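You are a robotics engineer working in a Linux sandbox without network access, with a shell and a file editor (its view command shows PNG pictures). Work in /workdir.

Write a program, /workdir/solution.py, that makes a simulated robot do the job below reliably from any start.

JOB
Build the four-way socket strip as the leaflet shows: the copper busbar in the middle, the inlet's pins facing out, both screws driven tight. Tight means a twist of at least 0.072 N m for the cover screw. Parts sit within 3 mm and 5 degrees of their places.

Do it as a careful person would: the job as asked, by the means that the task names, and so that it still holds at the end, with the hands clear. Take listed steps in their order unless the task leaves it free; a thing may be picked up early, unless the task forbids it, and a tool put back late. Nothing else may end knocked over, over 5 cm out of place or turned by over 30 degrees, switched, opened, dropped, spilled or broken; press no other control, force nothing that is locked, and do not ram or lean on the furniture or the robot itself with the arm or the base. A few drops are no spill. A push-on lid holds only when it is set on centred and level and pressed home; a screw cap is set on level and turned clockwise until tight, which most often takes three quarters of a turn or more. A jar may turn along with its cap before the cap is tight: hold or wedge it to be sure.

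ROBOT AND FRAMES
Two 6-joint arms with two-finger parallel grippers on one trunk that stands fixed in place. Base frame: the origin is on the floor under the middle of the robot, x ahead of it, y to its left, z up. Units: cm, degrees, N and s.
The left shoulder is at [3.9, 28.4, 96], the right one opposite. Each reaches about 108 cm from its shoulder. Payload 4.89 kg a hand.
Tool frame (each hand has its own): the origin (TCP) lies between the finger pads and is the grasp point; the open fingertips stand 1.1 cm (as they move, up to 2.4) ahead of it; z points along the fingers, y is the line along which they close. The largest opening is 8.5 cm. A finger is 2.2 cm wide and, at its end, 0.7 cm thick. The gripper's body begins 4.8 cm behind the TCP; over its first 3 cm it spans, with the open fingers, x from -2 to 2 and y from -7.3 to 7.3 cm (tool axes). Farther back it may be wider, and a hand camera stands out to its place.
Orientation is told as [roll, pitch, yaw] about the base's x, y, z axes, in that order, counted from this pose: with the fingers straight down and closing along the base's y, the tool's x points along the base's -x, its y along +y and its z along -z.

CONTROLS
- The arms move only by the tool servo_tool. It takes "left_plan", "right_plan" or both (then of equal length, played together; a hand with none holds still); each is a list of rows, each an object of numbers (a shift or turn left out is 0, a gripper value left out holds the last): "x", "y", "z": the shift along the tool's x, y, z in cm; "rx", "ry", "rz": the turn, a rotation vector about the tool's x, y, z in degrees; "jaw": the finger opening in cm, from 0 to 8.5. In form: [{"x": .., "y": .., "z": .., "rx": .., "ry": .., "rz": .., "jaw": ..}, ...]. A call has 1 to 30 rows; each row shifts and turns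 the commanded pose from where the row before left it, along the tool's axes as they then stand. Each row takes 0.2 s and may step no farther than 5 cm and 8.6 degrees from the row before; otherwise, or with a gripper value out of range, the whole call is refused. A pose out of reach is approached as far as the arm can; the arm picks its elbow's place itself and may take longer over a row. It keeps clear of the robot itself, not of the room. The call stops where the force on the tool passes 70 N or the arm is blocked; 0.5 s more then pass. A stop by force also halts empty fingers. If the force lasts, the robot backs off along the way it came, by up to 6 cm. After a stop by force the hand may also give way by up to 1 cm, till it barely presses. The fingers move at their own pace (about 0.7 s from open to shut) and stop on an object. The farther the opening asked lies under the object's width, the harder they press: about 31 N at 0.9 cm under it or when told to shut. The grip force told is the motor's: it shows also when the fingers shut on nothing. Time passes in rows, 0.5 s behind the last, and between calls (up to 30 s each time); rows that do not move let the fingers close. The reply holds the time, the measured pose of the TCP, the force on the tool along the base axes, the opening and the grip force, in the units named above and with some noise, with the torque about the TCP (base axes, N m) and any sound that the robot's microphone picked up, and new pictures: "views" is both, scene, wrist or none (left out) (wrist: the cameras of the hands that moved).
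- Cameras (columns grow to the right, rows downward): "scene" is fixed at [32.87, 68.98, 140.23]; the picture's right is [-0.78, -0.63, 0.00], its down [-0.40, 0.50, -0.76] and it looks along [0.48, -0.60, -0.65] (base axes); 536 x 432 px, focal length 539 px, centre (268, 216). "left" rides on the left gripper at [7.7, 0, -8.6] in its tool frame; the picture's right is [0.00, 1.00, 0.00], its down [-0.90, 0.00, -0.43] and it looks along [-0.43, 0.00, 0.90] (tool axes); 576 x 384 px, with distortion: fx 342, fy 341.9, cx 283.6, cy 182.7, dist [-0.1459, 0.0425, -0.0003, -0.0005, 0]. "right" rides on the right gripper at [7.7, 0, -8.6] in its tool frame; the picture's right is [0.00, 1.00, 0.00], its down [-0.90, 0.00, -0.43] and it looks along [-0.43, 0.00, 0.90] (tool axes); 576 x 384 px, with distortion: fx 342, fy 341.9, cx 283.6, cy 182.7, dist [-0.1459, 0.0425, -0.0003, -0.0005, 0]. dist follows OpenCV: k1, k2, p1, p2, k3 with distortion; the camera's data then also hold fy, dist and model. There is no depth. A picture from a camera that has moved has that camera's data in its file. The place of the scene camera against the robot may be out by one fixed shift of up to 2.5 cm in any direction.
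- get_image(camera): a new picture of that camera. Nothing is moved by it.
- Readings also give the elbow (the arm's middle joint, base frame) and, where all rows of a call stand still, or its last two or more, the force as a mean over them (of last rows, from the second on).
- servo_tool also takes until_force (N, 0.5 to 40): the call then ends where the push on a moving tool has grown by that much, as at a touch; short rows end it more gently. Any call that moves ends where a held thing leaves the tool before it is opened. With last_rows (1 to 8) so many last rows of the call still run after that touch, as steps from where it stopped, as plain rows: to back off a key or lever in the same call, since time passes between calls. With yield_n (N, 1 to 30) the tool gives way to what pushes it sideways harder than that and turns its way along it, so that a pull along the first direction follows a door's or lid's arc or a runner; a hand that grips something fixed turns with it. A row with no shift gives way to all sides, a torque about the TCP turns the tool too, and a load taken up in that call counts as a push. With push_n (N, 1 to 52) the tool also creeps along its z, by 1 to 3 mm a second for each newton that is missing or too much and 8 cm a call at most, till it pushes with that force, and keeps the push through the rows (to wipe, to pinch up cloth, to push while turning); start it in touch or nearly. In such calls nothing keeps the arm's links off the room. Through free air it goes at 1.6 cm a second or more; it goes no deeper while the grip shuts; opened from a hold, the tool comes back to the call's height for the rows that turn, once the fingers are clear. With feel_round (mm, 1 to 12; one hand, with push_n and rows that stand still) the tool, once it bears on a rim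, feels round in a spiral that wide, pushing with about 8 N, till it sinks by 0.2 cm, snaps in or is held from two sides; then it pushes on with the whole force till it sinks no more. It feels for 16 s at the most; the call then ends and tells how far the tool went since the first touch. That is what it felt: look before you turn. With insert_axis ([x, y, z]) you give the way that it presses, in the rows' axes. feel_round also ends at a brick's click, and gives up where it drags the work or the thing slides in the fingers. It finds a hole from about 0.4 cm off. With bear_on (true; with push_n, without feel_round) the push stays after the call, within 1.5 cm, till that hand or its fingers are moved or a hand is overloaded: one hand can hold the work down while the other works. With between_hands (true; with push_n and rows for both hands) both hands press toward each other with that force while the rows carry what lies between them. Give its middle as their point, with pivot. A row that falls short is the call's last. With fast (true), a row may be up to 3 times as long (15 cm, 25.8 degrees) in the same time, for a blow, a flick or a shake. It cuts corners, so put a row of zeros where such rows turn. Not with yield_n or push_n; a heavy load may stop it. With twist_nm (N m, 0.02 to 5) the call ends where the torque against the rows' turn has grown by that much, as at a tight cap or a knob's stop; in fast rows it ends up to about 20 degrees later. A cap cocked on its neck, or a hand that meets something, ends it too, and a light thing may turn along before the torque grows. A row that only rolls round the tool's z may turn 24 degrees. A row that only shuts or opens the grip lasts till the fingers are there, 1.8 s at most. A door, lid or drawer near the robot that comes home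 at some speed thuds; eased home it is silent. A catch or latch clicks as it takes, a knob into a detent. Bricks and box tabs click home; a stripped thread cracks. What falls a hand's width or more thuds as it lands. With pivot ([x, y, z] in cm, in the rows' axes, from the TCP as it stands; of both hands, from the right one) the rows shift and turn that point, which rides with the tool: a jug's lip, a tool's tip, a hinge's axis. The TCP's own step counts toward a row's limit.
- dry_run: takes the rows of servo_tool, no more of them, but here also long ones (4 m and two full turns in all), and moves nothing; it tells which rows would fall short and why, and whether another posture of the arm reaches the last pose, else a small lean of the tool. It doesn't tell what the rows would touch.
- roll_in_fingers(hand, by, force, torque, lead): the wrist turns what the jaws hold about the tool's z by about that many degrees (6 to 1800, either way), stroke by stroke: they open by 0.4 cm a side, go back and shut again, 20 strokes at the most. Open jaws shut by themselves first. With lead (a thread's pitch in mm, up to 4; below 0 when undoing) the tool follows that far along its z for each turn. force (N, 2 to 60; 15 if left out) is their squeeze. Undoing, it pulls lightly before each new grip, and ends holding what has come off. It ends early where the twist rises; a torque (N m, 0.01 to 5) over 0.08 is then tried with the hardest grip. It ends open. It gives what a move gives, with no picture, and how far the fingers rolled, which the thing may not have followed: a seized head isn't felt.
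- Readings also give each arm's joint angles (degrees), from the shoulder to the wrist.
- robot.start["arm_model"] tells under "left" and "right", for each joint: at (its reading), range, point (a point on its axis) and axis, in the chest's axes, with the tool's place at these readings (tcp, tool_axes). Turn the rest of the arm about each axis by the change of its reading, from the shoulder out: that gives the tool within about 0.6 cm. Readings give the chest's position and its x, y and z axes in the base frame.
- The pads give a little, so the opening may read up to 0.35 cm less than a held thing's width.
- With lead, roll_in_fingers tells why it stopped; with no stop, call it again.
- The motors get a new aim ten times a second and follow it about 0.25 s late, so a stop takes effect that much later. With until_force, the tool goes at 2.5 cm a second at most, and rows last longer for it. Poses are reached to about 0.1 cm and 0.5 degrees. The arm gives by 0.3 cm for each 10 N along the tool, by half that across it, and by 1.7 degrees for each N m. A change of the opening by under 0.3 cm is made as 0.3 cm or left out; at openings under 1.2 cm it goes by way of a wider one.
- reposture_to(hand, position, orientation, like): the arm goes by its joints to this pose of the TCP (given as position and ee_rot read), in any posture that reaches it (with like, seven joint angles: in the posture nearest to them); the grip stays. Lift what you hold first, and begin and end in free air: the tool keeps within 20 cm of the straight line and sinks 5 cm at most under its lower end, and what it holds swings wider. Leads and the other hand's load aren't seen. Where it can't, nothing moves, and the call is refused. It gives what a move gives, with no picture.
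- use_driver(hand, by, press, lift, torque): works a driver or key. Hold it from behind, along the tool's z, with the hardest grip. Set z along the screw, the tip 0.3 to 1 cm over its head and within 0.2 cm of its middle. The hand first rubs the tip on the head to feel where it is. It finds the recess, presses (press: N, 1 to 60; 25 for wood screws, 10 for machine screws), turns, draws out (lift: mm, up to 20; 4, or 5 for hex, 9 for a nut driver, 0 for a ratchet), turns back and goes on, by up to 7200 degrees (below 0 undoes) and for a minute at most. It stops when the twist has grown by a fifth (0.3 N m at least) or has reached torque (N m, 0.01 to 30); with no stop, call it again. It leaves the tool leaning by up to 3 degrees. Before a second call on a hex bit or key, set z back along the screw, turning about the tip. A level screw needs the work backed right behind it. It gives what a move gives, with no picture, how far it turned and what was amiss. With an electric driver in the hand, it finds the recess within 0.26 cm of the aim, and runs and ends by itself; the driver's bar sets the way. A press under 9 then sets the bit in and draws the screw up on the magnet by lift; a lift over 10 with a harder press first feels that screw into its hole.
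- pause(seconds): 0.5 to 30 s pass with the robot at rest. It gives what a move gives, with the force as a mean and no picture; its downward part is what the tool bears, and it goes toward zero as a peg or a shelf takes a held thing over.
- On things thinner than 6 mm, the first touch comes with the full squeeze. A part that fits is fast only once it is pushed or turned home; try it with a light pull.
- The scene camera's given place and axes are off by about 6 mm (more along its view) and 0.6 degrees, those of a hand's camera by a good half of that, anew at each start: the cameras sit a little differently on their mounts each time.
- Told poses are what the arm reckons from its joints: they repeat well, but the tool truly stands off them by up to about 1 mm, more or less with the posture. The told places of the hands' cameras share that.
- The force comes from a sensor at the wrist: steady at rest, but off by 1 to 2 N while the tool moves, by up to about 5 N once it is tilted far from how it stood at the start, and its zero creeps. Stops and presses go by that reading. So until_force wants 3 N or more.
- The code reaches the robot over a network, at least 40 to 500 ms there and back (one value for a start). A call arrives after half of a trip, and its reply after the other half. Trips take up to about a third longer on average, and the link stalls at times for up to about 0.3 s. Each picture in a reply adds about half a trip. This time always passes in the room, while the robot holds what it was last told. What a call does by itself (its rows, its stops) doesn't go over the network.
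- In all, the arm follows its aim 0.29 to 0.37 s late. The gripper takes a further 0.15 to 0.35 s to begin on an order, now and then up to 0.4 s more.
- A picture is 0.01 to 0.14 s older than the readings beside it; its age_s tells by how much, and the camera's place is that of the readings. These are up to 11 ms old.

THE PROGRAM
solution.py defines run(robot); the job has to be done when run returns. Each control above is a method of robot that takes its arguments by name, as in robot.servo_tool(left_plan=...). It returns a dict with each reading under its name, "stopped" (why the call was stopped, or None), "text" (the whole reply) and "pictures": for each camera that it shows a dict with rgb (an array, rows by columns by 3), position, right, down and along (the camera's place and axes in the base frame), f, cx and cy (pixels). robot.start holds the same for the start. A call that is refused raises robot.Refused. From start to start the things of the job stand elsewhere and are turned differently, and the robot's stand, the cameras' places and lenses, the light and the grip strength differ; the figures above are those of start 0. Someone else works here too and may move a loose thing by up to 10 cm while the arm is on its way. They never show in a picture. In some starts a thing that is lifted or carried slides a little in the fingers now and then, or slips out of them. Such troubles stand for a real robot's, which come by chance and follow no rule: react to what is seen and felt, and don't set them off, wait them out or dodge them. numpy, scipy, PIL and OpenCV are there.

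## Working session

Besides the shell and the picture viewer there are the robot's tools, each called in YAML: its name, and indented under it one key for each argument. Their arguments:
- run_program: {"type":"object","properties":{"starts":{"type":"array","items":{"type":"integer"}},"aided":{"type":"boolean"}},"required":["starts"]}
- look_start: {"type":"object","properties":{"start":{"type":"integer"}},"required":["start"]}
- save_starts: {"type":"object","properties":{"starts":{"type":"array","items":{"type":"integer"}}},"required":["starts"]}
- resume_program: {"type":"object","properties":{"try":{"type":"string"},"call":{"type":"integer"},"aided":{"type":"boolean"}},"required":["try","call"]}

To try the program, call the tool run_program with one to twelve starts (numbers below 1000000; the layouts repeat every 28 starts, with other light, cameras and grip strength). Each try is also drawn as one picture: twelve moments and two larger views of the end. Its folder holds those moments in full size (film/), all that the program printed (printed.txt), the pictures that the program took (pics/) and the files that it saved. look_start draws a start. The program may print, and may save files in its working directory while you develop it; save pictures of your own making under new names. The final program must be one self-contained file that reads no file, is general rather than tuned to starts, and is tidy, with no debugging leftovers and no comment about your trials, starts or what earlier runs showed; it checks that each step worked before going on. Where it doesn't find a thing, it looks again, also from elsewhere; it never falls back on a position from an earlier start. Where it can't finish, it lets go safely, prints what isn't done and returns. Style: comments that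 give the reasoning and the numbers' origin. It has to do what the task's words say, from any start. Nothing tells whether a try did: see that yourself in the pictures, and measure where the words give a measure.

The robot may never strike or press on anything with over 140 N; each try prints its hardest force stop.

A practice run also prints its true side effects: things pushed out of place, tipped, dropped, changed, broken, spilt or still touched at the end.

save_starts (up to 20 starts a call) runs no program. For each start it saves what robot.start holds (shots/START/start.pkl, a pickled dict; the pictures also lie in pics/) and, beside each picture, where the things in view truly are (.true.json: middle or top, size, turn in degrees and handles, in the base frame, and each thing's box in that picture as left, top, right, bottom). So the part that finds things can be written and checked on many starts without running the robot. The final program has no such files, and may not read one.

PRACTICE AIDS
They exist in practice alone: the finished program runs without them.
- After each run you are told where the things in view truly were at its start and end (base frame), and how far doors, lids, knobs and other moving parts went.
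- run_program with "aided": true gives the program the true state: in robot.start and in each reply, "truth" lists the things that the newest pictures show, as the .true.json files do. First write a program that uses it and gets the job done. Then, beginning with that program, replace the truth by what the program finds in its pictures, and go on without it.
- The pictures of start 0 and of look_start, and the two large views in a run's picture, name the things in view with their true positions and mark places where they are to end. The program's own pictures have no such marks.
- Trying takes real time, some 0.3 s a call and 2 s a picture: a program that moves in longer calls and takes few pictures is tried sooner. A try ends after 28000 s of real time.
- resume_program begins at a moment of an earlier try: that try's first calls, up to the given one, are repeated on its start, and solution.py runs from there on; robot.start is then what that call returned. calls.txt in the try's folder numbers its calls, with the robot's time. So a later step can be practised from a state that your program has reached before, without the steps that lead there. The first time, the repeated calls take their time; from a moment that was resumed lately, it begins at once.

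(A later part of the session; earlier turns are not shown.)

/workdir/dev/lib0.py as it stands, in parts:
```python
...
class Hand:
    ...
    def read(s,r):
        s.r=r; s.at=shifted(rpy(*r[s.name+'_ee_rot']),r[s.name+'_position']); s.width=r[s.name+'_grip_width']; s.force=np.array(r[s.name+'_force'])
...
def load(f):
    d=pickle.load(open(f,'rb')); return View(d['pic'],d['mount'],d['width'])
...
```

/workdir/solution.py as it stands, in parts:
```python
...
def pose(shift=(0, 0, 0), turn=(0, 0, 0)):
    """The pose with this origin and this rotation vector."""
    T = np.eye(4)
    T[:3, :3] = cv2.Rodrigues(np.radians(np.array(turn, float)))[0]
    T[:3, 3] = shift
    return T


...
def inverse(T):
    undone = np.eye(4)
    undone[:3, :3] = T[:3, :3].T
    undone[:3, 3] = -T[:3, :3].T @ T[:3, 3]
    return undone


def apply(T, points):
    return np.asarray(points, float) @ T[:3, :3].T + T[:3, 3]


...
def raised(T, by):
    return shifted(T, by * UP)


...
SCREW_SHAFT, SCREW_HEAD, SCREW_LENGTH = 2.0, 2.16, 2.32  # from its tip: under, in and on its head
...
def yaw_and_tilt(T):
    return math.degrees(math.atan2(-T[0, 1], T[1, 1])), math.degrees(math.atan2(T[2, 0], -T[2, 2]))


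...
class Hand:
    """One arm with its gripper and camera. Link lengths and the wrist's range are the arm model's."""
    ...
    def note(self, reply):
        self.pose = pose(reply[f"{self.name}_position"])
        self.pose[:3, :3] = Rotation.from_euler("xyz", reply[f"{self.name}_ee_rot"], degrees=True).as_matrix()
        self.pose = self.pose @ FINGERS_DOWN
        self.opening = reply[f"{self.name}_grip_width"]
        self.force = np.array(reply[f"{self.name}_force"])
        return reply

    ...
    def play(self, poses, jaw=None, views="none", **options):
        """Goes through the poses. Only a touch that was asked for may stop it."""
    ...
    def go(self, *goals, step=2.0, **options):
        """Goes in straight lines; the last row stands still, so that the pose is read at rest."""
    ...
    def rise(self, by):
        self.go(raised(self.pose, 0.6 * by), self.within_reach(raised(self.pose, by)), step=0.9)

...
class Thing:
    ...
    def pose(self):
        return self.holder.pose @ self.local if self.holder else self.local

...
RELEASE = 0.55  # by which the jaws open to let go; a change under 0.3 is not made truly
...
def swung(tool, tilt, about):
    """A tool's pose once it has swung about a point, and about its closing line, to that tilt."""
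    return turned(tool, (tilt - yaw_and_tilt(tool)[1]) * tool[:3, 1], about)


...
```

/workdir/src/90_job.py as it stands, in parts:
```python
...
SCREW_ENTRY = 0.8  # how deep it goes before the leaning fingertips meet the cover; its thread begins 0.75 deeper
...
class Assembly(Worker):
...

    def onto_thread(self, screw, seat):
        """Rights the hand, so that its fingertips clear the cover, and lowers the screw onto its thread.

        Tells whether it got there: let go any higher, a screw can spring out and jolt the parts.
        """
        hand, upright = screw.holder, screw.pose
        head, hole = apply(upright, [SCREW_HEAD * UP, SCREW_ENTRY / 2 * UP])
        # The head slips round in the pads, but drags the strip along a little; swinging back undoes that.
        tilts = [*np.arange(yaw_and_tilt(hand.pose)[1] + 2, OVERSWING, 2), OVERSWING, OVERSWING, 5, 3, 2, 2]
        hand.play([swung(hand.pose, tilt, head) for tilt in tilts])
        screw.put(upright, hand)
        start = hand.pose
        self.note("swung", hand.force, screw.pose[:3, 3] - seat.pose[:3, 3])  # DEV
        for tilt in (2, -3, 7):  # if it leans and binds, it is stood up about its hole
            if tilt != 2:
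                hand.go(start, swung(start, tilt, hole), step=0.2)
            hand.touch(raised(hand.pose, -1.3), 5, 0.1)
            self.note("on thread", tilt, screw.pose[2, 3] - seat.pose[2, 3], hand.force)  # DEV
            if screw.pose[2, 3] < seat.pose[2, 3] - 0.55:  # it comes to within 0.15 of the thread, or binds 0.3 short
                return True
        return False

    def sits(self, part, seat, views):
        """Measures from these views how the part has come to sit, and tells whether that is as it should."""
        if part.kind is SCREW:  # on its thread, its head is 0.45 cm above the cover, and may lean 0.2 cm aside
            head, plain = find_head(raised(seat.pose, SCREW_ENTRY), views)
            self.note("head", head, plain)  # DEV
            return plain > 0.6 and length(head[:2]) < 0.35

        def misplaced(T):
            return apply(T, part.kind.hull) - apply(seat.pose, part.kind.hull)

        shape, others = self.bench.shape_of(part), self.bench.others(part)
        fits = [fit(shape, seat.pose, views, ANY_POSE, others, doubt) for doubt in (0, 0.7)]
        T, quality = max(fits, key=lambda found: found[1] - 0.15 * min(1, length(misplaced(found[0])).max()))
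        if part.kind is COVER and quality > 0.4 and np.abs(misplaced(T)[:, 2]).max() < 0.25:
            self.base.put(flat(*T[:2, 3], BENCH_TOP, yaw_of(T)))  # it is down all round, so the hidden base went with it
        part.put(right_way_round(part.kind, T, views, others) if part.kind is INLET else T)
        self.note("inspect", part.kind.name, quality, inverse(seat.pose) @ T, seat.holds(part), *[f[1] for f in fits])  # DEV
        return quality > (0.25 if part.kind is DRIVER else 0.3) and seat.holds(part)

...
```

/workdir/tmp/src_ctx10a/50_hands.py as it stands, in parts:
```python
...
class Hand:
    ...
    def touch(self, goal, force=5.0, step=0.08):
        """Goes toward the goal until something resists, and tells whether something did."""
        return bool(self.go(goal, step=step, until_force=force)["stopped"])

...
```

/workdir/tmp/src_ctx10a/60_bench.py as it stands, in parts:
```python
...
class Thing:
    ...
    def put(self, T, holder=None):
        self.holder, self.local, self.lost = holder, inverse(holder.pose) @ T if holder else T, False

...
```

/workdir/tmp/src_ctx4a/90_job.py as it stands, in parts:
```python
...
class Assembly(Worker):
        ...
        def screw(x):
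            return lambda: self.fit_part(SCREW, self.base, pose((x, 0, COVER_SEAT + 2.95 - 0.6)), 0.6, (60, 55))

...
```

```bash
cd /workdir && ls runs | tail -40; for d in runs/046_*; do echo $d; grep -E "swung|on thread|head |SETBACK|plan screw" $d/log.txt | cut -c1-150 | head -24; done | head -150
```

```text
026_start50
026_start53
027_start45
028_start45
029_start45
030_start45
031_start45
032_start45
033_start45
034_start45
035_start45
036_start45
037_start45
038_start34
038_start50
039_start16
040_start34
040_start50
041_start57
041_start58
041_start60
041_start63
041_start64
041_start66
041_start69
041_start72
041_start79
041_start82
042_start82
043_start82
044_start82
045_start82
046_start0
046_start10
046_start16
046_start20
046_start24
046_start26
046_start5
046_start8
runs/046_start0
270s c79 p26 plan screw None
311s c92 p27 plan screw right tool[-1.76, 0.0, 3.56] open 2.9 goal[76.0, 1.7, 80.5] yt[115.0, -29.0]
380s c115 p30 swung [2.6, -2.6, 0.6] [-0.09, -0.02, -0.22]
382s c116 p30 on thread 2 -0.36 [0.9, -1.8, 1.1]
386s c118 p30 on thread -3 -0.66 [1.9, -0.8, 1.1]
408s c126 p33 head [-0.06, -0.0, 0.28] 0.71
408s c126 p33 plan screw None
452s c139 p34 plan screw right tool[-1.76, 0.0, 3.56] open 1.8 goal[78.3, -19.3, 80.5] yt[114.0, -29.0]
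525s c161 p37 swung [1.4, -1.5, -0.4] [-0.02, 0.15, -0.11]
528s c162 p37 on thread 2 -0.72 [0.5, -0.8, 1.7]
549s c170 p40 head [0.06, -0.0, 0.34] 0.75
runs/046_start10
243s c69 p25 plan screw None
243s c69 p25 SETBACK no hand can take the screw where it lies
268s c77 p28 plan screw None
268s c77 p28 SETBACK no hand can take the screw where it lies
291s c85 p31 plan screw None
291s c85 p31 SETBACK no hand can take the screw where it lies
314s c92 p34 plan screw None
314s c92 p34 SETBACK no hand can take the screw where it lies
337s c100 p37 plan screw None
337s c100 p37 SETBACK no hand can take the screw where it lies
360s c107 p40 plan screw None
360s c107 p40 SETBACK no hand can take the screw where it lies
383s c115 p43 plan screw None
421s c127 p44 plan screw right tool[-1.76, 0.0, 3.56] open 2.9 goal[69.5, -16.0, 80.5] yt[-72.0, -29.0]
426s c129 p45 plan screw None
460s c141 p46 plan screw right tool[-1.76, 0.0, 3.56] open 2.9 goal[69.5, -16.0, 80.5] yt[-72.0, -29.0]
524s c163 p49 swung [-2.2, 2.0, 2.6] [-0.01, 0.12, 0.0]
525s c164 p49 on thread 2 -0.11 [-0.9, 1.7, 1.7]
529s c166 p49 on thread -3 -0.19 [-0.9, 0.4, 0.6]
534s c168 p49 on thread 7 -0.20 [-0.7, 1.1, 1.3]
770s c260 p53 SETBACK the screw does not go into its seat
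809s c273 p56 plan screw None
842s c285 p57 plan screw right tool[-1.76, 0.0, 3.56] open 2.9 goal[69.3, -15.6, 80.5] yt[-73.0, -29.0]
900s c305 p60 swung [-1.8, 3.2, 2.2] [-0.06, 0.14, 0.02]
runs/046_start16
220s c69 p25 plan screw None
258s c82 p26 plan screw right tool[-1.76, 0.0, 3.56] open 2.9 goal[77.0, 1.4, 80.5] yt[-85.0, -29.0]
266s c84 p27 plan screw right tool[-1.76, -0.0, 3.56] open 2.9 goal[77.0, 1.4, 80.5] yt[-85.0, -29.0]
313s c103 p30 swung [-0.1, 1.8, 0.9] [-0.02, 0.01, -0.23]
315s c104 p30 on thread 2 -0.52 [0.6, 1.2, 0.6]
319s c106 p30 on thread -3 -0.72 [-0.1, -0.2, 1.0]
338s c114 p33 head [-0.0, -0.0, 0.4] 0.79
338s c114 p33 plan screw right tool[-1.76, 0.0, 3.56] open 2.9 goal[79.5, -22.8, 80.5] yt[113.0, -29.0]
386s c133 p36 swung [1.3, -1.9, -0.3] [-0.07, 0.2, -0.15]
389s c134 p36 on thread 2 -0.67 [0.4, -0.2, 0.9]
408s c142 p39 head [-0.0, 0.06, 0.52] 0.70
runs/046_start20
300s c92 p27 plan screw None
309s c94 p28 plan screw None
325s c101 p29 SETBACK the screw is not in the jaws as it should be
361s c114 p32 plan screw None
400s c127 p33 plan screw right tool[-1.76, -0.0, 3.56] open 2.9 goal[86.5, -30.8, 80.5] yt[80.0, -29.0]
465s c150 p36 swung [0.8, -1.1, 0.2] [-0.01, -0.1, -0.28]
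468s c151 p36 on thread 2 -0.57 [0.8, 0.9, 0.6]
489s c159 p39 head [-0.06, -0.0, 0.34] 0.77
489s c159 p39 plan screw None
526s c172 p40 plan screw right tool[-1.76, -0.0, 3.56] open 2.9 goal[83.9, -6.6, 80.5] yt[-83.0, -29.0]
627s c210 p43 swung [-0.1, 2.6, 0.3] [0.01, -0.28, -0.07]
629s c211 p43 on thread 2 -0.18 [0.7, 1.3, 0.0]
633s c213 p43 on thread -3 -0.58 [0.6, 0.5, 0.7]
654s c221 p46 head [0.12, -0.0, 0.34] 0.76
runs/046_start24
221s c69 p25 plan screw None
251s c81 p26 plan screw right tool[-1.76, 0.0, 3.56] open 2.9 goal[74.5, 6.0, 80.5] yt[113.0, -29.0]
326s c108 p29 swung [1.4, -1.7, 1.1] [0.03, 0.07, -0.15]
328s c109 p29 on thread 2 -0.33 [1.1, -1.0, 0.8]
332s c111 p29 on thread -3 -0.61 [0.1, 0.2, 0.1]
359s c120 p32 head [-0.06, 0.06, 0.28] 0.64
359s c120 p32 plan screw left tool[-1.76, 0.0, 3.56] open 2.9 goal[75.9, -10.9, 80.5] yt[-103.0, -29.0]
450s c152 p35 swung [0.4, 1.2, 0.5] [0.09, 0.21, -0.03]
452s c153 p35 on thread 2 -0.07 [0.7, 0.7, 0.7]
455s c155 p35 on thread -3 -0.13 [0.5, -0.1, 1.1]
458s c157 p35 on thread 7 -0.04 [-0.1, 0.1, 0.7]
581s c205 p38 SETBACK the screw does not go into its seat
628s c220 p41 plan screw None
663s c233 p42 plan screw right tool[-1.76, -0.0, 3.56] open 2.9 goal[75.9, -13.5, 80.4] yt[95.0, -29.0]
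740s c263 p45 swung [0.7, -2.0, -0.5] [-0.1, 0.21, -0.12]
741s c264 p45 on thread 2 -0.27 [0.3, -0.8, 0.3]
745s c266 p45 on thread -3 -0.59 [-0.3, 0.3, 0.4]
764s c274 p48 head [0.06, 0.06, 0.34] 0.68
runs/046_start26
252s c78 p26 plan screw None
283s c90 p27 plan screw right tool[-1.76, -0.0, 3.56] open 1.8 goal[80.7, -18.7, 80.5] yt[80.0, -29.0]
340s c111 p30 swung [-0.3, -0.8, -0.5] [-0.11, 0.1, -0.19]
343s c112 p30 on thread 2 -1.02 [0.4, -0.5, 0.8]
362s c120 p33 head [-0.0, -0.06, 0.34] 0.77
362s c120 p33 plan screw None
400s c133 p34 plan screw right tool[-1.76, -0.0, 3.56] open 2.9 goal[77.1, 5.4, 80.5] yt[-64.0, -29.0]
458s c155 p37 swung [-1.0, 1.5, 0.5] [0.1, -0.16, -0.1]
460s c156 p37 on thread 2 -0.34 [-0.4, 0.9, 0.5]
465s c158 p37 on thread -3 -0.80 [2.0, 0.4, -0.1]
485s c166 p40 head [0.12, -0.0, 0.34] 0.72
runs/046_start5
196s c51 p21 SETBACK stopped in row 7 (right hand): the held thing left the tool; the commanded pose is now the measured one
308s c82 p29 SETBACK the cover does not sit as it should
455s c127 p38 SETBACK the cover does not sit as it should
601s c173 p47 plan screw None
639s c185 p48 plan screw right tool[-1.76, 0.0, 3.56] open 2.9 goal[73.2, -9.9, 80.5] yt[62.0, -29.0]
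702s c208 p51 swung [-0.6, 0.1, 0.0] [-0.11, -0.19, -0.02]
704s c209 p51 on thread 2 -0.22 [0.9, 0.9, 0.0]
710s c211 p51 on thread -3 -0.76 [0.4, 1.1, 1.0]
735s c219 p54 head [-0.06, -0.0, 0.4] 0.77
735s c219 p54 plan screw None
742s c221 p55 plan screw None
751s c223 p56 plan screw None
790s c235 p57 plan screw right tool[-1.76, 0.0, 3.56] open 2.9 goal[63.6, -28.9, 80.5] yt[79.0, -29.0]
834s c250 p60 swung [-1.0, -1.5, 0.5] [-0.0, 0.03, -0.09]
836s c251 p60 on thread 2 -0.20 [-0.2, 0.0, 0.5]
840s c253 p60 on thread -3 -0.40 [0.1, 1.1, 0.6]
845s c255 p60 on thread 7 -0.35 [-0.2, 1.3, 1.2]
1101s c350 p64 SETBACK the screw does not go into its seat
1141s c363 p67 plan screw None
1176s c375 p68 plan screw right tool[-1.76, 0.0, 3.56] open 2.9 goal[62.3, -28.6, 80.5] yt[43.0, -29.0]
1220s c390 p71 swung [-1.2, 0.0, 0.0] [0.03, 0.04, -0.07]
1222s c391 p71 on thread 2 -0.37 [-0.1, -0.1, 0.2]
1227s c393 p71 on thread -3 -0.84 [0.1, 0.8, 0.7]
1252s c401 p74 head [-0.0, -0.0, 0.64] 0.82
runs/046_start8
183s c49 p21 SETBACK the fingers met something on the way to the cover
280s c81 p29 plan screw None
314s c93 p30 plan screw right tool[-1.76, 0.0, 3.56] open 2.9 goal[72.0, 3.7, 80.5] yt[144.0, -29.0]
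327s c96 p31 plan screw None
360s c108 p32 plan screw right tool[-1.76, 0.0, 3.56] open 2.9 goal[72.0, 3.7, 80.5] yt[144.0, -29.0]
421s c131 p35 swung [1.7, -0.8, 1.2] [0.14, 0.02, 0.06]
423s c132 p35 on thread 2 -0.09 [0.5, -0.3, 1.2]
428s c134 p35 on thread -3 -0.30 [0.3, 0.5, 0.5]
432s c136 p35 on thread 7 -0.34 [0.2, -0.2, 0.4]
634s c217 p39 swung [-0.5, 0.1, 3.1] [-0.09, 0.14, -0.71]
635s c218 p39 on thread 2 -0.71 [-0.1, 0.3, 1.0]
665s c227 p42 head [-0.0, -0.0, 0.28] 0.77
665s c227 p42 plan screw None
706s c240 p43 plan screw right tool[-1.76, 0.0, 3.56] open 2.9 goal[84.5, -13.6, 80.4] yt[143.0, -29.0]
733s c249 p45 SETBACK the screw does not go into its seat
770s c262 p48 plan screw None
807s c275 p49 plan screw right tool[-1.67, -0.54, 3.56] open 2.9 goal[84.4, -13.4, 80.5] yt[144.0, -29.0]
830s c284 p51 SETBACK the screw does not go into its seat
866s c297 p54 plan screw None
898s c309 p55 plan screw right tool[-1.76, 0.0, 3.56] open 2.9 goal[84.4, -13.4, 80.4] yt[144.0, -29.0]
973s c336 p58 swung [2.2, -1.5, 1.7] [0.03, 0.13, -0.02]
975s c337 p58 on thread 2 -0.22 [0.2, -0.1, 0.8]
980s c339 p58 on thread -3 -0.77 [-0.8, 0.1, 1.0]
1001s c347 p61 head [0.06, -0.0, 0.46] 0.79
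```

```bash
cd /workdir && sed -n '/c131 /,/c160 /p' runs/046_start24/log.txt | cut -c1-170 | tail -32; sed -n '150,156p' runs/046_start24/calls.txt | cut -c1-220
```

```text
150 439.7 s servo_tool
151 444.5 s servo_tool
152 450.1 s servo_tool
153 451.6 s servo_tool
154 453.2 s servo_tool
155 455.0 s servo_tool
156 456.8 s servo_tool
```

```bash
cd /workdir && awk '{c=substr($2,2)+0} c>=126 && c<=158' runs/046_start24/log.txt | cut -c1-170; cat src/10_geometry.py | sed -n 1,100p
```

```text
381s c127 p33 gripped screw 0.89 0.85 [-0.02 -0.07 0.09 | 0.0 -0.3 -0.0]
390s c130 p34 held screw 0.41 [0.00 0.00 -0.00 | 0.0 -0.0 0.5]
390s c130 p34 confirm base 0.89 [0.07 0.08 -0.00 | -0.0 0.0 -0.1] 0.89 0.89
395s c133 p35 held screw 0.51 [-0.00 0.01 -0.00 | 0.0 -0.0 -0.5]
395s c133 p35 confirm base 0.90 [0.02 -0.07 -0.00 | 0.0 0.0 0.2] 0.90 0.90
397s c134 p35 settled [0.04 0.01 0.02 | 0.2 -0.1 -0.1]
400s c135 p35 touch gap 0.63 [-0.27 0.02 -0.57 | 0.2 -0.1 -0.1] [0.9, 0.5, 1.5]
405s c137 p35 peck [1.4, 0.0] [0.16, 0.03, 0.64]
410s c139 p35 peck [-1.4, -0.0] [-0.12, -0.05, 0.62]
416s c141 p35 peck [0.7, 1.21] [0.05, 0.1, 0.63]
421s c143 p35 peck [0.7, -1.21] [0.04, -0.06, 0.63]
427s c145 p35 peck [-0.7, -1.21] [-0.08, -0.18, 0.65]
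432s c147 p35 peck [-0.7, 1.21] [-0.08, 0.11, 0.61]
438s c149 p35 peck [2.61, 0.7] [0.29, 0.09, 0.63]
444s c151 p35 peck [-2.61, 0.7] [-0.24, 0.04, -0.04]
450s c152 p35 swung [0.4, 1.2, 0.5] [0.09, 0.21, -0.03]
452s c153 p35 on thread 2 -0.07 [0.7, 0.7, 0.7]
455s c155 p35 on thread -3 -0.13 [0.5, -0.1, 1.1]
458s c157 p35 on thread 7 -0.04 [-0.1, 0.1, 0.7]
import contextlib
import functools
import itertools
import math
from typing import NamedTuple

import cv2
import numpy as np
from scipy import ndimage
from scipy.spatial import ConvexHull, KDTree
from scipy.spatial.transform import Rotation

# ---------------------------------------------------------------------------------------------
# Poses: 4 x 4 matrices, lengths in cm, angles in degrees
# ---------------------------------------------------------------------------------------------

AXES = X, Y, UP = np.eye(3)
FINGERS_DOWN = np.diag([-1.0, 1.0, -1.0, 1.0])  # the tool's axes at roll = pitch = yaw = 0


def pose(shift=(0, 0, 0), turn=(0, 0, 0)):
    """The pose with this origin and this rotation vector."""
    T = np.eye(4)
    T[:3, :3] = cv2.Rodrigues(np.radians(np.array(turn, float)))[0]
    T[:3, 3] = shift
    return T


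def flat(x, y, z, yaw=0.0):
    return pose((x, y, z), (0, 0, yaw))


def framed(x, y, z, origin):
    """The pose with these axes, made exactly square."""
    T = pose(origin)
    left, _, right = np.linalg.svd(np.c_[x, y, z])
    T[:3, :3] = left @ right
    return T


def inverse(T):
    undone = np.eye(4)
    undone[:3, :3] = T[:3, :3].T
    undone[:3, 3] = -T[:3, :3].T @ T[:3, 3]
    return undone


def apply(T, points):
    return np.asarray(points, float) @ T[:3, :3].T + T[:3, 3]


def shifted(T, by):
    """T moved along the axes of the frame that it is given in."""
    return pose(by) @ T


def raised(T, by):
    return shifted(T, by * UP)


def turned(T, turn, about):
    """T turned by a rotation vector about a point, both in the frame that it is given in."""
    return pose(about, turn) @ pose(-np.asarray(about)) @ T


def on_the_way(start, goal, count):
    """That many poses on the straight way after `start`, up to `goal`."""
    turn, shift = rotvec(inverse(start) @ goal), goal[:3, 3] - start[:3, 3]
    return [shifted(start @ pose(turn=turn * k / count), shift * k / count) for k in range(1, count + 1)]


def rotvec(T):
    return Rotation.from_matrix(T[:3, :3]).as_rotvec(degrees=True)


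def yaw_of(T):
    return math.degrees(math.atan2(T[1, 0], T[0, 0]))


def wrap(angle, period=360.0):
    return (angle + period / 2) % period - period / 2


def length(v):
    return np.linalg.norm(v, axis=-1)


def unit(v):
    v = np.asarray(v, float)
    return v / np.maximum(length(v), 1e-9)[..., None]


def angle_between(a, b):
    return math.degrees(math.acos(np.clip(unit(a) @ unit(b), -1, 1)))


def turn_between(a, b):
    """The shortest rotation vector that takes direction a to direction b."""
    axis = np.cross(a, b)
    return angle_between(a, b) * (unit(axis) if length(axis) > 1e-6 else X)
```

```bash
cd /workdir && cat > dev/e19.py <<'EOF'

import pickle
RUN, PIC, HAND = '046_start24', 35, 'left'
def run(robot):
    st = robot.start; robot.start = pickle.load(open('/workdir/shots/0/start.pkl', 'rb'))
    h = Hand(robot, HAND); h.note(st); log = open('log.txt', 'w')
    d = pickle.load(open(f'/workdir/runs/{RUN}/v{PIC:03d}.pkl', 'rb')); local = inverse(d['pose']) @ [T for n, T, held in d['things'] if held][0]
    def show(tag, r):
        t = {t['name']: t for t in r['truth']}
        print(tag, np.round(h.pose[:3, 3], 2), h.opening, r[HAND + '_force'], *[(n[:9], t[n]['centre'], t[n].get('tilt'), t[n].get('yaw', t[n].get('turn'))) for n in ('strip cover', 'cover screw') if n in t], (r['stopped'] or '')[:20], *[l for l in r['text'].split('\n') if 'heard' in l], flush=True)
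        return t
    show('look', h.play([h.pose], views='wrist'))
    start = h.pose; head = apply(h.pose @ local, SCREW_HEAD * UP)
    show('swing', h.play([swung(start, a, head) for a in [*np.arange(yaw_and_tilt(start)[1] + 2, 5, 2), 5, 5]], views='wrist'))
    z = h.pose[2, 3]
    for f in (5, 9, 13, 17):
        r = h.go(raised(h.pose, -1.5), step=0.1, until_force=f, views='wrist'); show(f'down {f} {z - h.pose[2, 3]:.2f}', r)
    show('open', h.play([h.pose], jaw=h.opening + RELEASE, views='wrist'))
    h.rise(3)
    show('up', h.play([h.pose], views='wrist'))
EOF
cat src/*.py dev/e19.py > solution.py
```

```text
(no output)
```

resume_program:
  try: "046_start24"
  call: 151
  aided: true

```text
start 24: the program ran to its end; ended at 464 s after 9 calls; force stops 0; side effects: none; picture: runs/047_start24/film.png
truly, at the start (base frame, cm): strip base middle [74.3, 1.5, 75.7], turned -85.0 degrees; brass busbar middle [65.3, 43.6, 74.8], turned 7.0 degrees; copper busbar middle [81.6, 4.6, 74.8], turned 90.0 degrees; brass busbar middle [68.8, 29.0, 75.2], turned -90.0 degrees; socket insert middle [80.8, 41.7, 75.1], turned 159.0 degrees; safety shutter middle [63.8, -39.8, 74.5], turned 52.0 degrees; socket insert middle [102.3, 26.9, 75.1], turned 109.0 degrees; safety shutter middle [60.4, -12.6, 74.5], turned -11.0 degrees; socket insert middle [62.0, 13.5, 75.1], turned -38.0 degrees; safety shutter middle [65.2, -21.8, 74.5], turned -51.0 degrees; socket insert middle [86.8, 23.5, 75.1], turned -32.0 degrees; safety shutter middle [70.1, -30.2, 74.5], turned -92.0 degrees; power inlet middle [96.3, -28.5, 75.2], turned -72.0 degrees; overload cutout middle [71.6, -17.6, 75.8], turned 165.0 degrees; surge block middle [62.8, -5.4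, 75.1], turned -6.0 degrees; rocker unit middle [71.6, -35.9, 75.9], turned 139.0 degrees
truly, at the end (base frame, cm): strip base middle [74.4, 2.9, 75.7], turned -84.0 degrees; brass busbar middle [65.3, 43.6, 74.8], turned 7.0 degrees; copper busbar middle [81.6, 4.6, 74.8], turned 90.0 degrees; brass busbar middle [68.8, 29.0, 75.2], turned -90.0 degrees; socket insert middle [80.8, 41.7, 75.1], turned 159.0 degrees; safety shutter middle [63.8, -39.8, 74.5], turned 52.0 degrees; socket insert middle [102.3, 26.9, 75.1], turned 109.0 degrees; safety shutter middle [60.4, -12.6, 74.5], turned -11.0 degrees; socket insert middle [62.0, 13.5, 75.1], turned -38.0 degrees; safety shutter middle [65.2, -21.8, 74.5], turned -51.0 degrees; socket insert middle [86.8, 23.5, 75.1], turned -32.0 degrees; safety shutter middle [70.1, -30.2, 74.5], turned -92.0 degrees; power inlet middle [96.3, -28.5, 75.2], turned -72.0 degrees; overload cutout middle [71.6, -17.6, 75.8], turned 165.0 degrees; surge block middle [62.8, -5.4, 75.1], turned -6.0 degrees; rocker unit middle [71.6, -35.9, 75.9], turned 139.0 degrees
look [ 76.04 -10.7   80.46] 0.89 [0.3, 0.9, 0.5] 
swing [ 75.88 -11.66  81.22] 0.89 [0.0, -0.2, 1.1] 
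down 5 0.00 [ 75.88 -11.66  81.22] 0.89 [-0.2, 0.0, 1.1] stopped in row 5 (le
down 9 0.00 [ 75.88 -11.66  81.22] 0.89 [-0.6, -0.3, 1.3] stopped in row 8 (le
down 13 0.01 [ 75.89 -11.66  81.21] 0.89 [-0.2, -0.2, 1.1] stopped in row 9 (le
down 17 0.02 [ 75.89 -11.65  81.2 ] 0.89 [-0.9, 1.0, 1.0] stopped in row 12 (l
open [ 75.84 -11.67  81.16] 1.44 [-0.4, -0.2, 0.4] 
up [ 75.82 -11.64  84.12] 1.44 [-0.7, 0.2, -0.3]
```

```bash
cd /workdir && ls runs/047_start24/pics | head -40; python3 - <<'EOF'
import cv2, glob, numpy as np
fs = sorted(glob.glob('/workdir/runs/047_start24/pics/*left.png'))
print(fs)
ims = [cv2.resize(cv2.imread(f)[60:240, 200:380], None, fx=2.6, fy=2.6, interpolation=cv2.INTER_CUBIC) for f in fs[-8:]]
ims = [ims[i] for i in (0,1,5,6,7)] + [np.zeros_like(ims[0])]
cv2.imwrite('/workdir/tmp/a.png', np.vstack([np.hstack(ims[:3]), np.hstack(ims[3:6])]))
EOF
```

```text
184_left.json
184_left.png
185_left.json
185_left.png
186_left.json
186_left.png
187_left.json
187_left.png
188_left.json
188_left.png
190_left.json
190_left.png
191_left.json
191_left.png
193_left.json
193_left.png
['/workdir/runs/047_start24/pics/184_left.png', '/workdir/runs/047_start24/pics/185_left.png', '/workdir/runs/047_start24/pics/186_left.png', '/workdir/runs/047_start24/pics/187_left.png', '/workdir/runs/047_start24/pics/188_left.png', '/workdir/runs/047_start24/pics/190_left.png', '/workdir/runs/047_start24/pics/191_left.png', '/workdir/runs/047_start24/pics/193_left.png']
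```

View /workdir/tmp/a.png

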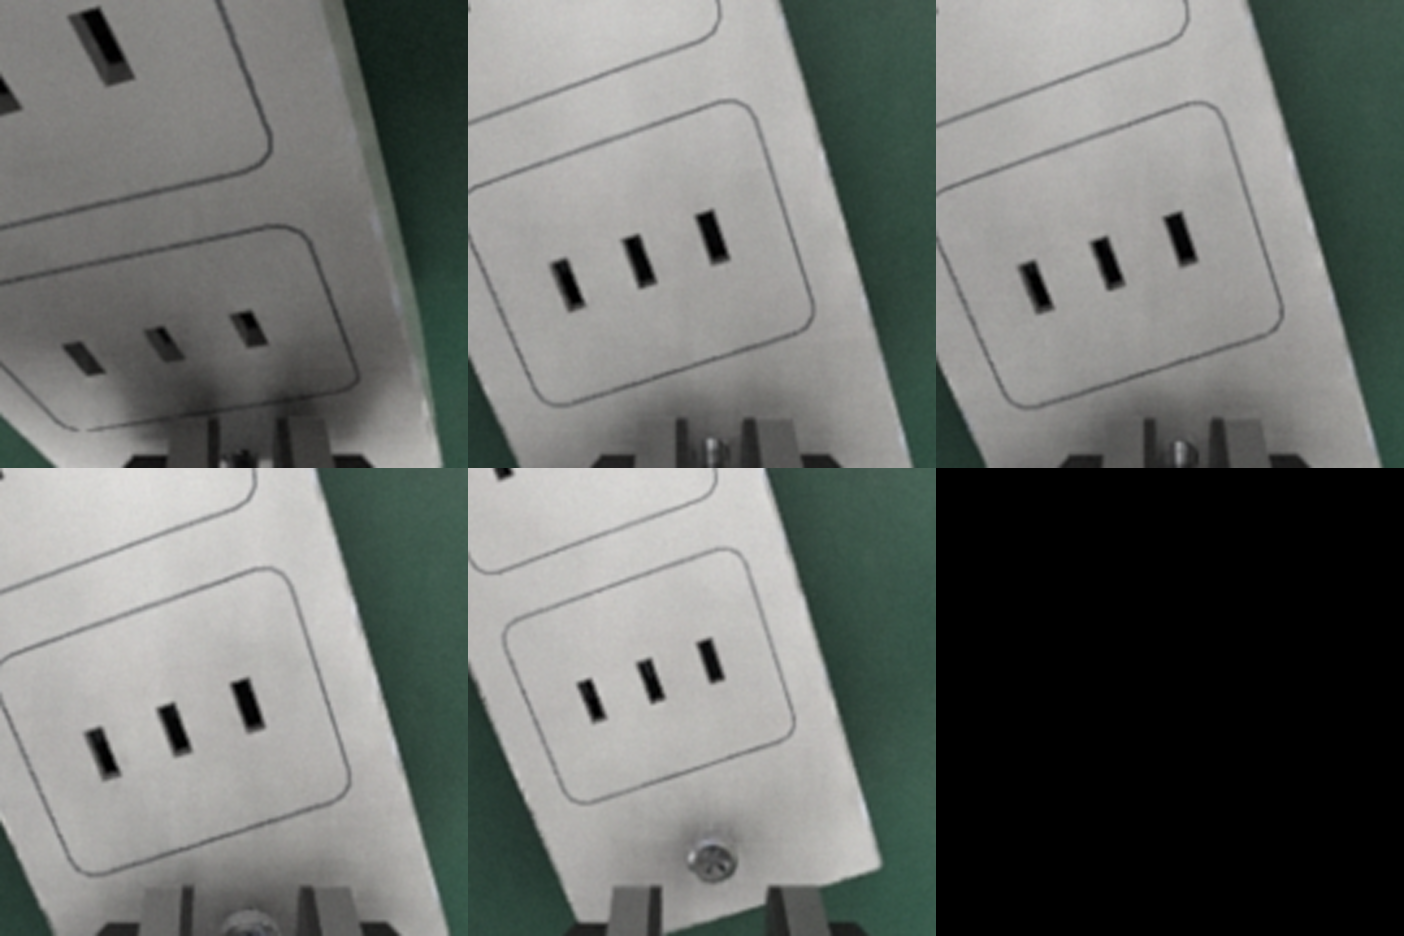

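```bash
cd /workdir && python3 - <<'EOF'
s = open('dev/e19.py').read()
a = s.index("    show('swing'"); b = s.index("    show('open'")
s = s[:a] + '''    hole = apply(h.pose @ local, 0.4 * UP)
    show('swing', h.play([swung(start, a, head) for a in [*np.arange(yaw_and_tilt(start)[1] + 2, 12, 2), 12, 12]], views='wrist'))
    z = h.pose[2, 3]; top = h.pose; local2 = inverse(top) @ pose(head)
    for a in (12, 8, 4, 0, -4):
        if a != 12: h.go(swung(h.pose, a, hole), step=0.2)
        r = h.go(raised(h.pose, -1.3), step=0.1, until_force=5, views='wrist'); drop = head[2] - (h.pose @ local2)[2, 3]; show(f'down {a} {drop:.2f}', r)
        if drop > 0.55: break
''' + s[b:]
s = s.replace("        return t\n", "        if tag == 'look': print([x['name'] for x in r['truth']])\n        return t\n")
open('dev/e19.py', 'w').write(s)
EOF
cat src/*.py dev/e19.py > solution.py
```

```text
(no output)
```

resume_program:
  try: "046_start24"
  call: 151
  aided: true

```text
start 24: the program ran to its end; ended at 470 s after 14 calls; force stops 0; side effects: none; picture: runs/048_start24/film.png
truly, at the start (base frame, cm): strip base middle [74.3, 1.5, 75.7], turned -85.0 degrees; brass busbar middle [65.3, 43.6, 74.8], turned 7.0 degrees; copper busbar middle [81.6, 4.6, 74.8], turned 90.0 degrees; brass busbar middle [68.8, 29.0, 75.2], turned -90.0 degrees; socket insert middle [80.8, 41.7, 75.1], turned 159.0 degrees; safety shutter middle [63.8, -39.8, 74.5], turned 52.0 degrees; socket insert middle [102.3, 26.9, 75.1], turned 109.0 degrees; safety shutter middle [60.4, -12.6, 74.5], turned -11.0 degrees; socket insert middle [62.0, 13.5, 75.1], turned -38.0 degrees; safety shutter middle [65.2, -21.8, 74.5], turned -51.0 degrees; socket insert middle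 [86.8, 23.5, 75.1], turned -32.0 degrees; safety shutter middle [70.1, -30.2, 74.5], turned -92.0 degrees; power inlet middle [96.3, -28.5, 75.2], turned -72.0 degrees; overload cutout middle [71.6, -17.6, 75.8], turned 165.0 degrees; surge block middle [62.8, -5.4, 75.1], turned -6.0 degrees; rocker unit middle [71.6, -35.9, 75.9], turned 139.0 degrees
truly, at the end (base frame, cm): strip base middle [73.9, 3.7, 75.7], turned -84.0 degrees; brass busbar middle [65.3, 43.6, 74.8], turned 7.0 degrees; copper busbar middle [81.6, 4.6, 74.8], turned 90.0 degrees; brass busbar middle [68.8, 29.0, 75.2], turned -90.0 degrees; socket insert middle [80.8, 41.7, 75.1], turned 159.0 degrees; safety shutter middle [63.8, -39.8, 74.5], turned 52.0 degrees; socket insert middle [102.3, 26.9, 75.1], turned 109.0 degrees; safety shutter middle [60.4, -12.6, 74.5], turned -11.0 degrees; socket insert middle [62.0, 13.5, 75.1], turned -38.0 degrees; safety shutter middle [65.2, -21.8, 74.5], turned -51.0 degrees; socket insert middle [86.8, 23.5, 75.1], turned -32.0 degrees; safety shutter middle [70.1, -30.2, 74.5], turned -92.0 degrees; power inlet middle [96.3, -28.5, 75.2], turned -72.0 degrees; overload cutout middle [71.6, -17.6, 75.8], turned 165.0 degrees; surge block middle [62.8, -5.4, 75.1], turned -6.0 degrees; rocker unit middle [71.6, -35.9, 75.9], turned 139.0 degrees
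look [ 76.04 -10.7   80.46] 0.89 [0.8, 0.7, 1.2] 
['strip base', 'brass busbar', 'copper busbar', 'brass busbar', 'socket insert', 'safety shutter', 'socket insert', 'safety shutter', 'socket insert', 'safety shutter', 'socket insert', 'safety shutter', 'power inlet', 'overload cutout', 'surge block', 'rocker unit']
swing [ 75.79 -11.92  81.31] 0.89 [-1.0, -1.3, 0.1] ('strip cov', [74.4, 2.9, 76.2], 0, -84.0) 
down 12 0.00 [ 75.78 -11.92  81.31] 0.89 [-1.0, -0.5, 0.6] ('strip cov', [74.4, 2.9, 76.2], 0, -84.0) stopped in row 5 (le
down 8 0.06 [ 75.83 -11.69  81.21] 0.89 [-0.3, -0.5, 0.5] ('strip cov', [74.4, 2.9, 76.2], 0, -84.0) stopped in row 5 (le
down 4 0.17 [ 75.92 -11.4   81.05] 0.89 [-0.1, -0.1, 0.4] ('strip cov', [74.4, 2.9, 76.2], 0, -84.0) stopped in row 5 (le
down 0 0.32 [ 75.98 -11.14  80.83] 0.89 [-0.3, -0.5, 1.1] ('strip cov', [74.4, 2.9, 76.2], 0, -84.0) stopped in row 6 (le
down -4 0.53 [ 76.05 -10.87  80.55] 0.89 [0.1, 0.5, 0.9] ('strip cov', [74.4, 2.9, 76.2], 0, -84.0) stopped in row 7 (le
open [ 76.05 -10.88  80.56] 1.44 [-0.2, -0.1, 0.2] ('strip cov', [73.9, 3.8, 76.2], 0, -84.0) 
up [ 76.04 -10.91  83.52] 1.44 [-0.1, 0.1, -0.4]
```

```bash
cd /workdir && python3 - <<'EOF'
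s = open('dev/e19.py').read()
a = s.index("    hole = "); b = s.index("    show('open'")
s = s[:a] + '''    t0 = yaw_and_tilt(start)[1]; local2 = inverse(start) @ pose(head)
    poses = [raised(swung(start, a, head), -0.8 * min(1, (a - t0) / (-6 - t0))) for a in np.linspace(t0, 0, 16)[1:]]
    for k in range(3):
        r = h.play(poses[5 * k:5 * k + 5] + [poses[5 * k + 4]], views='wrist'); drop = head[2] - (h.pose @ local2)[2, 3]; show(f'swing {drop:.2f}', r)
    r = h.go(raised(h.pose, -1.0), step=0.1, until_force=5, views='wrist'); drop = head[2] - (h.pose @ local2)[2, 3]; show(f'down {drop:.2f}', r)
''' + s[b:]
s = s.replace("        if tag == 'look': print([x['name'] for x in r['truth']])\n", "")
open('dev/e19.py', 'w').write(s)
EOF
cat src/*.py dev/e19.py > solution.py
```

```text
(no output)
```

resume_program:
  try: "046_start24"
  call: 151
  aided: true

```text
start 24: the program ran to its end; ended at 457 s after 8 calls; force stops 0; side effects: none; picture: runs/049_start24/film.png
truly, at the start (base frame, cm): strip base middle [74.3, 1.5, 75.7], turned -85.0 degrees; brass busbar middle [65.3, 43.6, 74.8], turned 7.0 degrees; copper busbar middle [81.6, 4.6, 74.8], turned 90.0 degrees; brass busbar middle [68.8, 29.0, 75.2], turned -90.0 degrees; socket insert middle [80.8, 41.7, 75.1], turned 159.0 degrees; safety shutter middle [63.8, -39.8, 74.5], turned 52.0 degrees; socket insert middle [102.3, 26.9, 75.1], turned 109.0 degrees; safety shutter middle [60.4, -12.6, 74.5], turned -11.0 degrees; socket insert middle [62.0, 13.5, 75.1], turned -38.0 degrees; safety shutter middle [65.2, -21.8, 74.5], turned -51.0 degrees; socket insert middle [86.8, 23.5, 75.1], turned -32.0 degrees; safety shutter middle [70.1, -30.2, 74.5], turned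 -92.0 degrees; power inlet middle [96.3, -28.5, 75.2], turned -72.0 degrees; overload cutout middle [71.6, -17.6, 75.8], turned 165.0 degrees; surge block middle [62.8, -5.4, 75.1], turned -6.0 degrees; rocker unit middle [71.6, -35.9, 75.9], turned 139.0 degrees
truly, at the end (base frame, cm): strip base middle [74.3, 2.3, 75.7], turned -85.0 degrees; brass busbar middle [65.3, 43.6, 74.8], turned 7.0 degrees; copper busbar middle [81.6, 4.6, 74.8], turned 90.0 degrees; brass busbar middle [68.8, 29.0, 75.2], turned -90.0 degrees; socket insert middle [80.8, 41.7, 75.1], turned 159.0 degrees; safety shutter middle [63.8, -39.8, 74.5], turned 52.0 degrees; socket insert middle [102.3, 26.9, 75.1], turned 109.0 degrees; safety shutter middle [60.4, -12.6, 74.5], turned -11.0 degrees; socket insert middle [62.0, 13.5, 75.1], turned -38.0 degrees; safety shutter middle [65.2, -21.8, 74.5], turned -51.0 degrees; socket insert middle [86.8, 23.5, 75.1], turned -32.0 degrees; safety shutter middle [70.1, -30.2, 74.5], turned -92.0 degrees; power inlet middle [96.3, -28.5, 75.2], turned -72.0 degrees; overload cutout middle [71.6, -17.6, 75.8], turned 165.0 degrees; surge block middle [62.8, -5.4, 75.1], turned -6.0 degrees; rocker unit middle [71.6, -35.9, 75.9], turned 139.0 degrees
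look [ 76.04 -10.7   80.46] 0.89 [0.8, 0.7, 1.2] 
swing 0.25 [ 76.   -11.02  80.48] 0.89 [-0.3, -2.2, 3.3] 
swing 0.59 [ 75.86 -11.3   80.38] 0.89 [-1.3, -3.6, 4.9] 
swing 0.80 [ 75.95 -11.38  80.34] 0.89 [-1.2, 2.3, 4.8] ('strip cov', [74.3, 2.4, 76.2], 0, -85.0) 
down 0.81 [ 75.95 -11.39  80.33] 0.89 [-0.9, -0.8, 1.2] ('strip cov', [74.3, 2.4, 76.2], 0, -85.0) stopped in row 5 (le
open [ 75.9  -11.54  80.34] 1.44 [-0.2, 0.5, 0.2] ('strip cov', [74.3, 2.4, 76.2], 0, -85.0) 
up [ 75.87 -11.52  83.34] 1.44 [0.2, 0.1, -0.4]
```

```bash
cd /workdir && cat dev/ed.py && python3 - <<'EOF'
import sys; sys.path.insert(0, 'dev')
from ed import *
f = 'src/90_job.py'
s = open(f).read()
a = s.index("    def onto_thread"); b = s.index("    def sits")
s = s[:a] + '''    def onto_thread(self, screw, seat):
        """Rights the hand, so that its fingertips clear the cover, and lowers the screw onto its thread.

        The head has to slip round in the pads. Sinking during the swing makes the screw press the
        strip onto the mat, which would else be dragged along. Let go short of its thread, a screw
        can spring out and jolt the parts.
        """
        hand, upright = screw.holder, screw.pose
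        head, shares = apply(upright, SCREW_HEAD * UP), np.linspace(0, 1, 16)[1:]
        hand.play([raised(swung(hand.pose, share, head), -SCREW_ENTRY * min(1, 1.25 * share)) for share in [*shares, 1]])
        screw.put(pose(hand.pose[:3, 3] - swung_from[:3, 3]) @ upright, hand)
        hand.touch(raised(hand.pose, -1), 5, 0.1)

''' + s[b:]
EOF
```

```text
def sub(f,a,b):
    f='/workdir/'+f; s=open(f).read(); assert s.count(a)==1,(f,a,s.count(a)); open(f,'w').write(s.replace(a,b))
def between(f,a,b,new):
    f='/workdir/'+f; s=open(f).read(); assert s.count(a)==1,(f,a,s.count(a)); i=s.index(a); j=s.index(b,i+1) if b else len(s); open(f,'w').write(s[:i]+new+s[j:])
```

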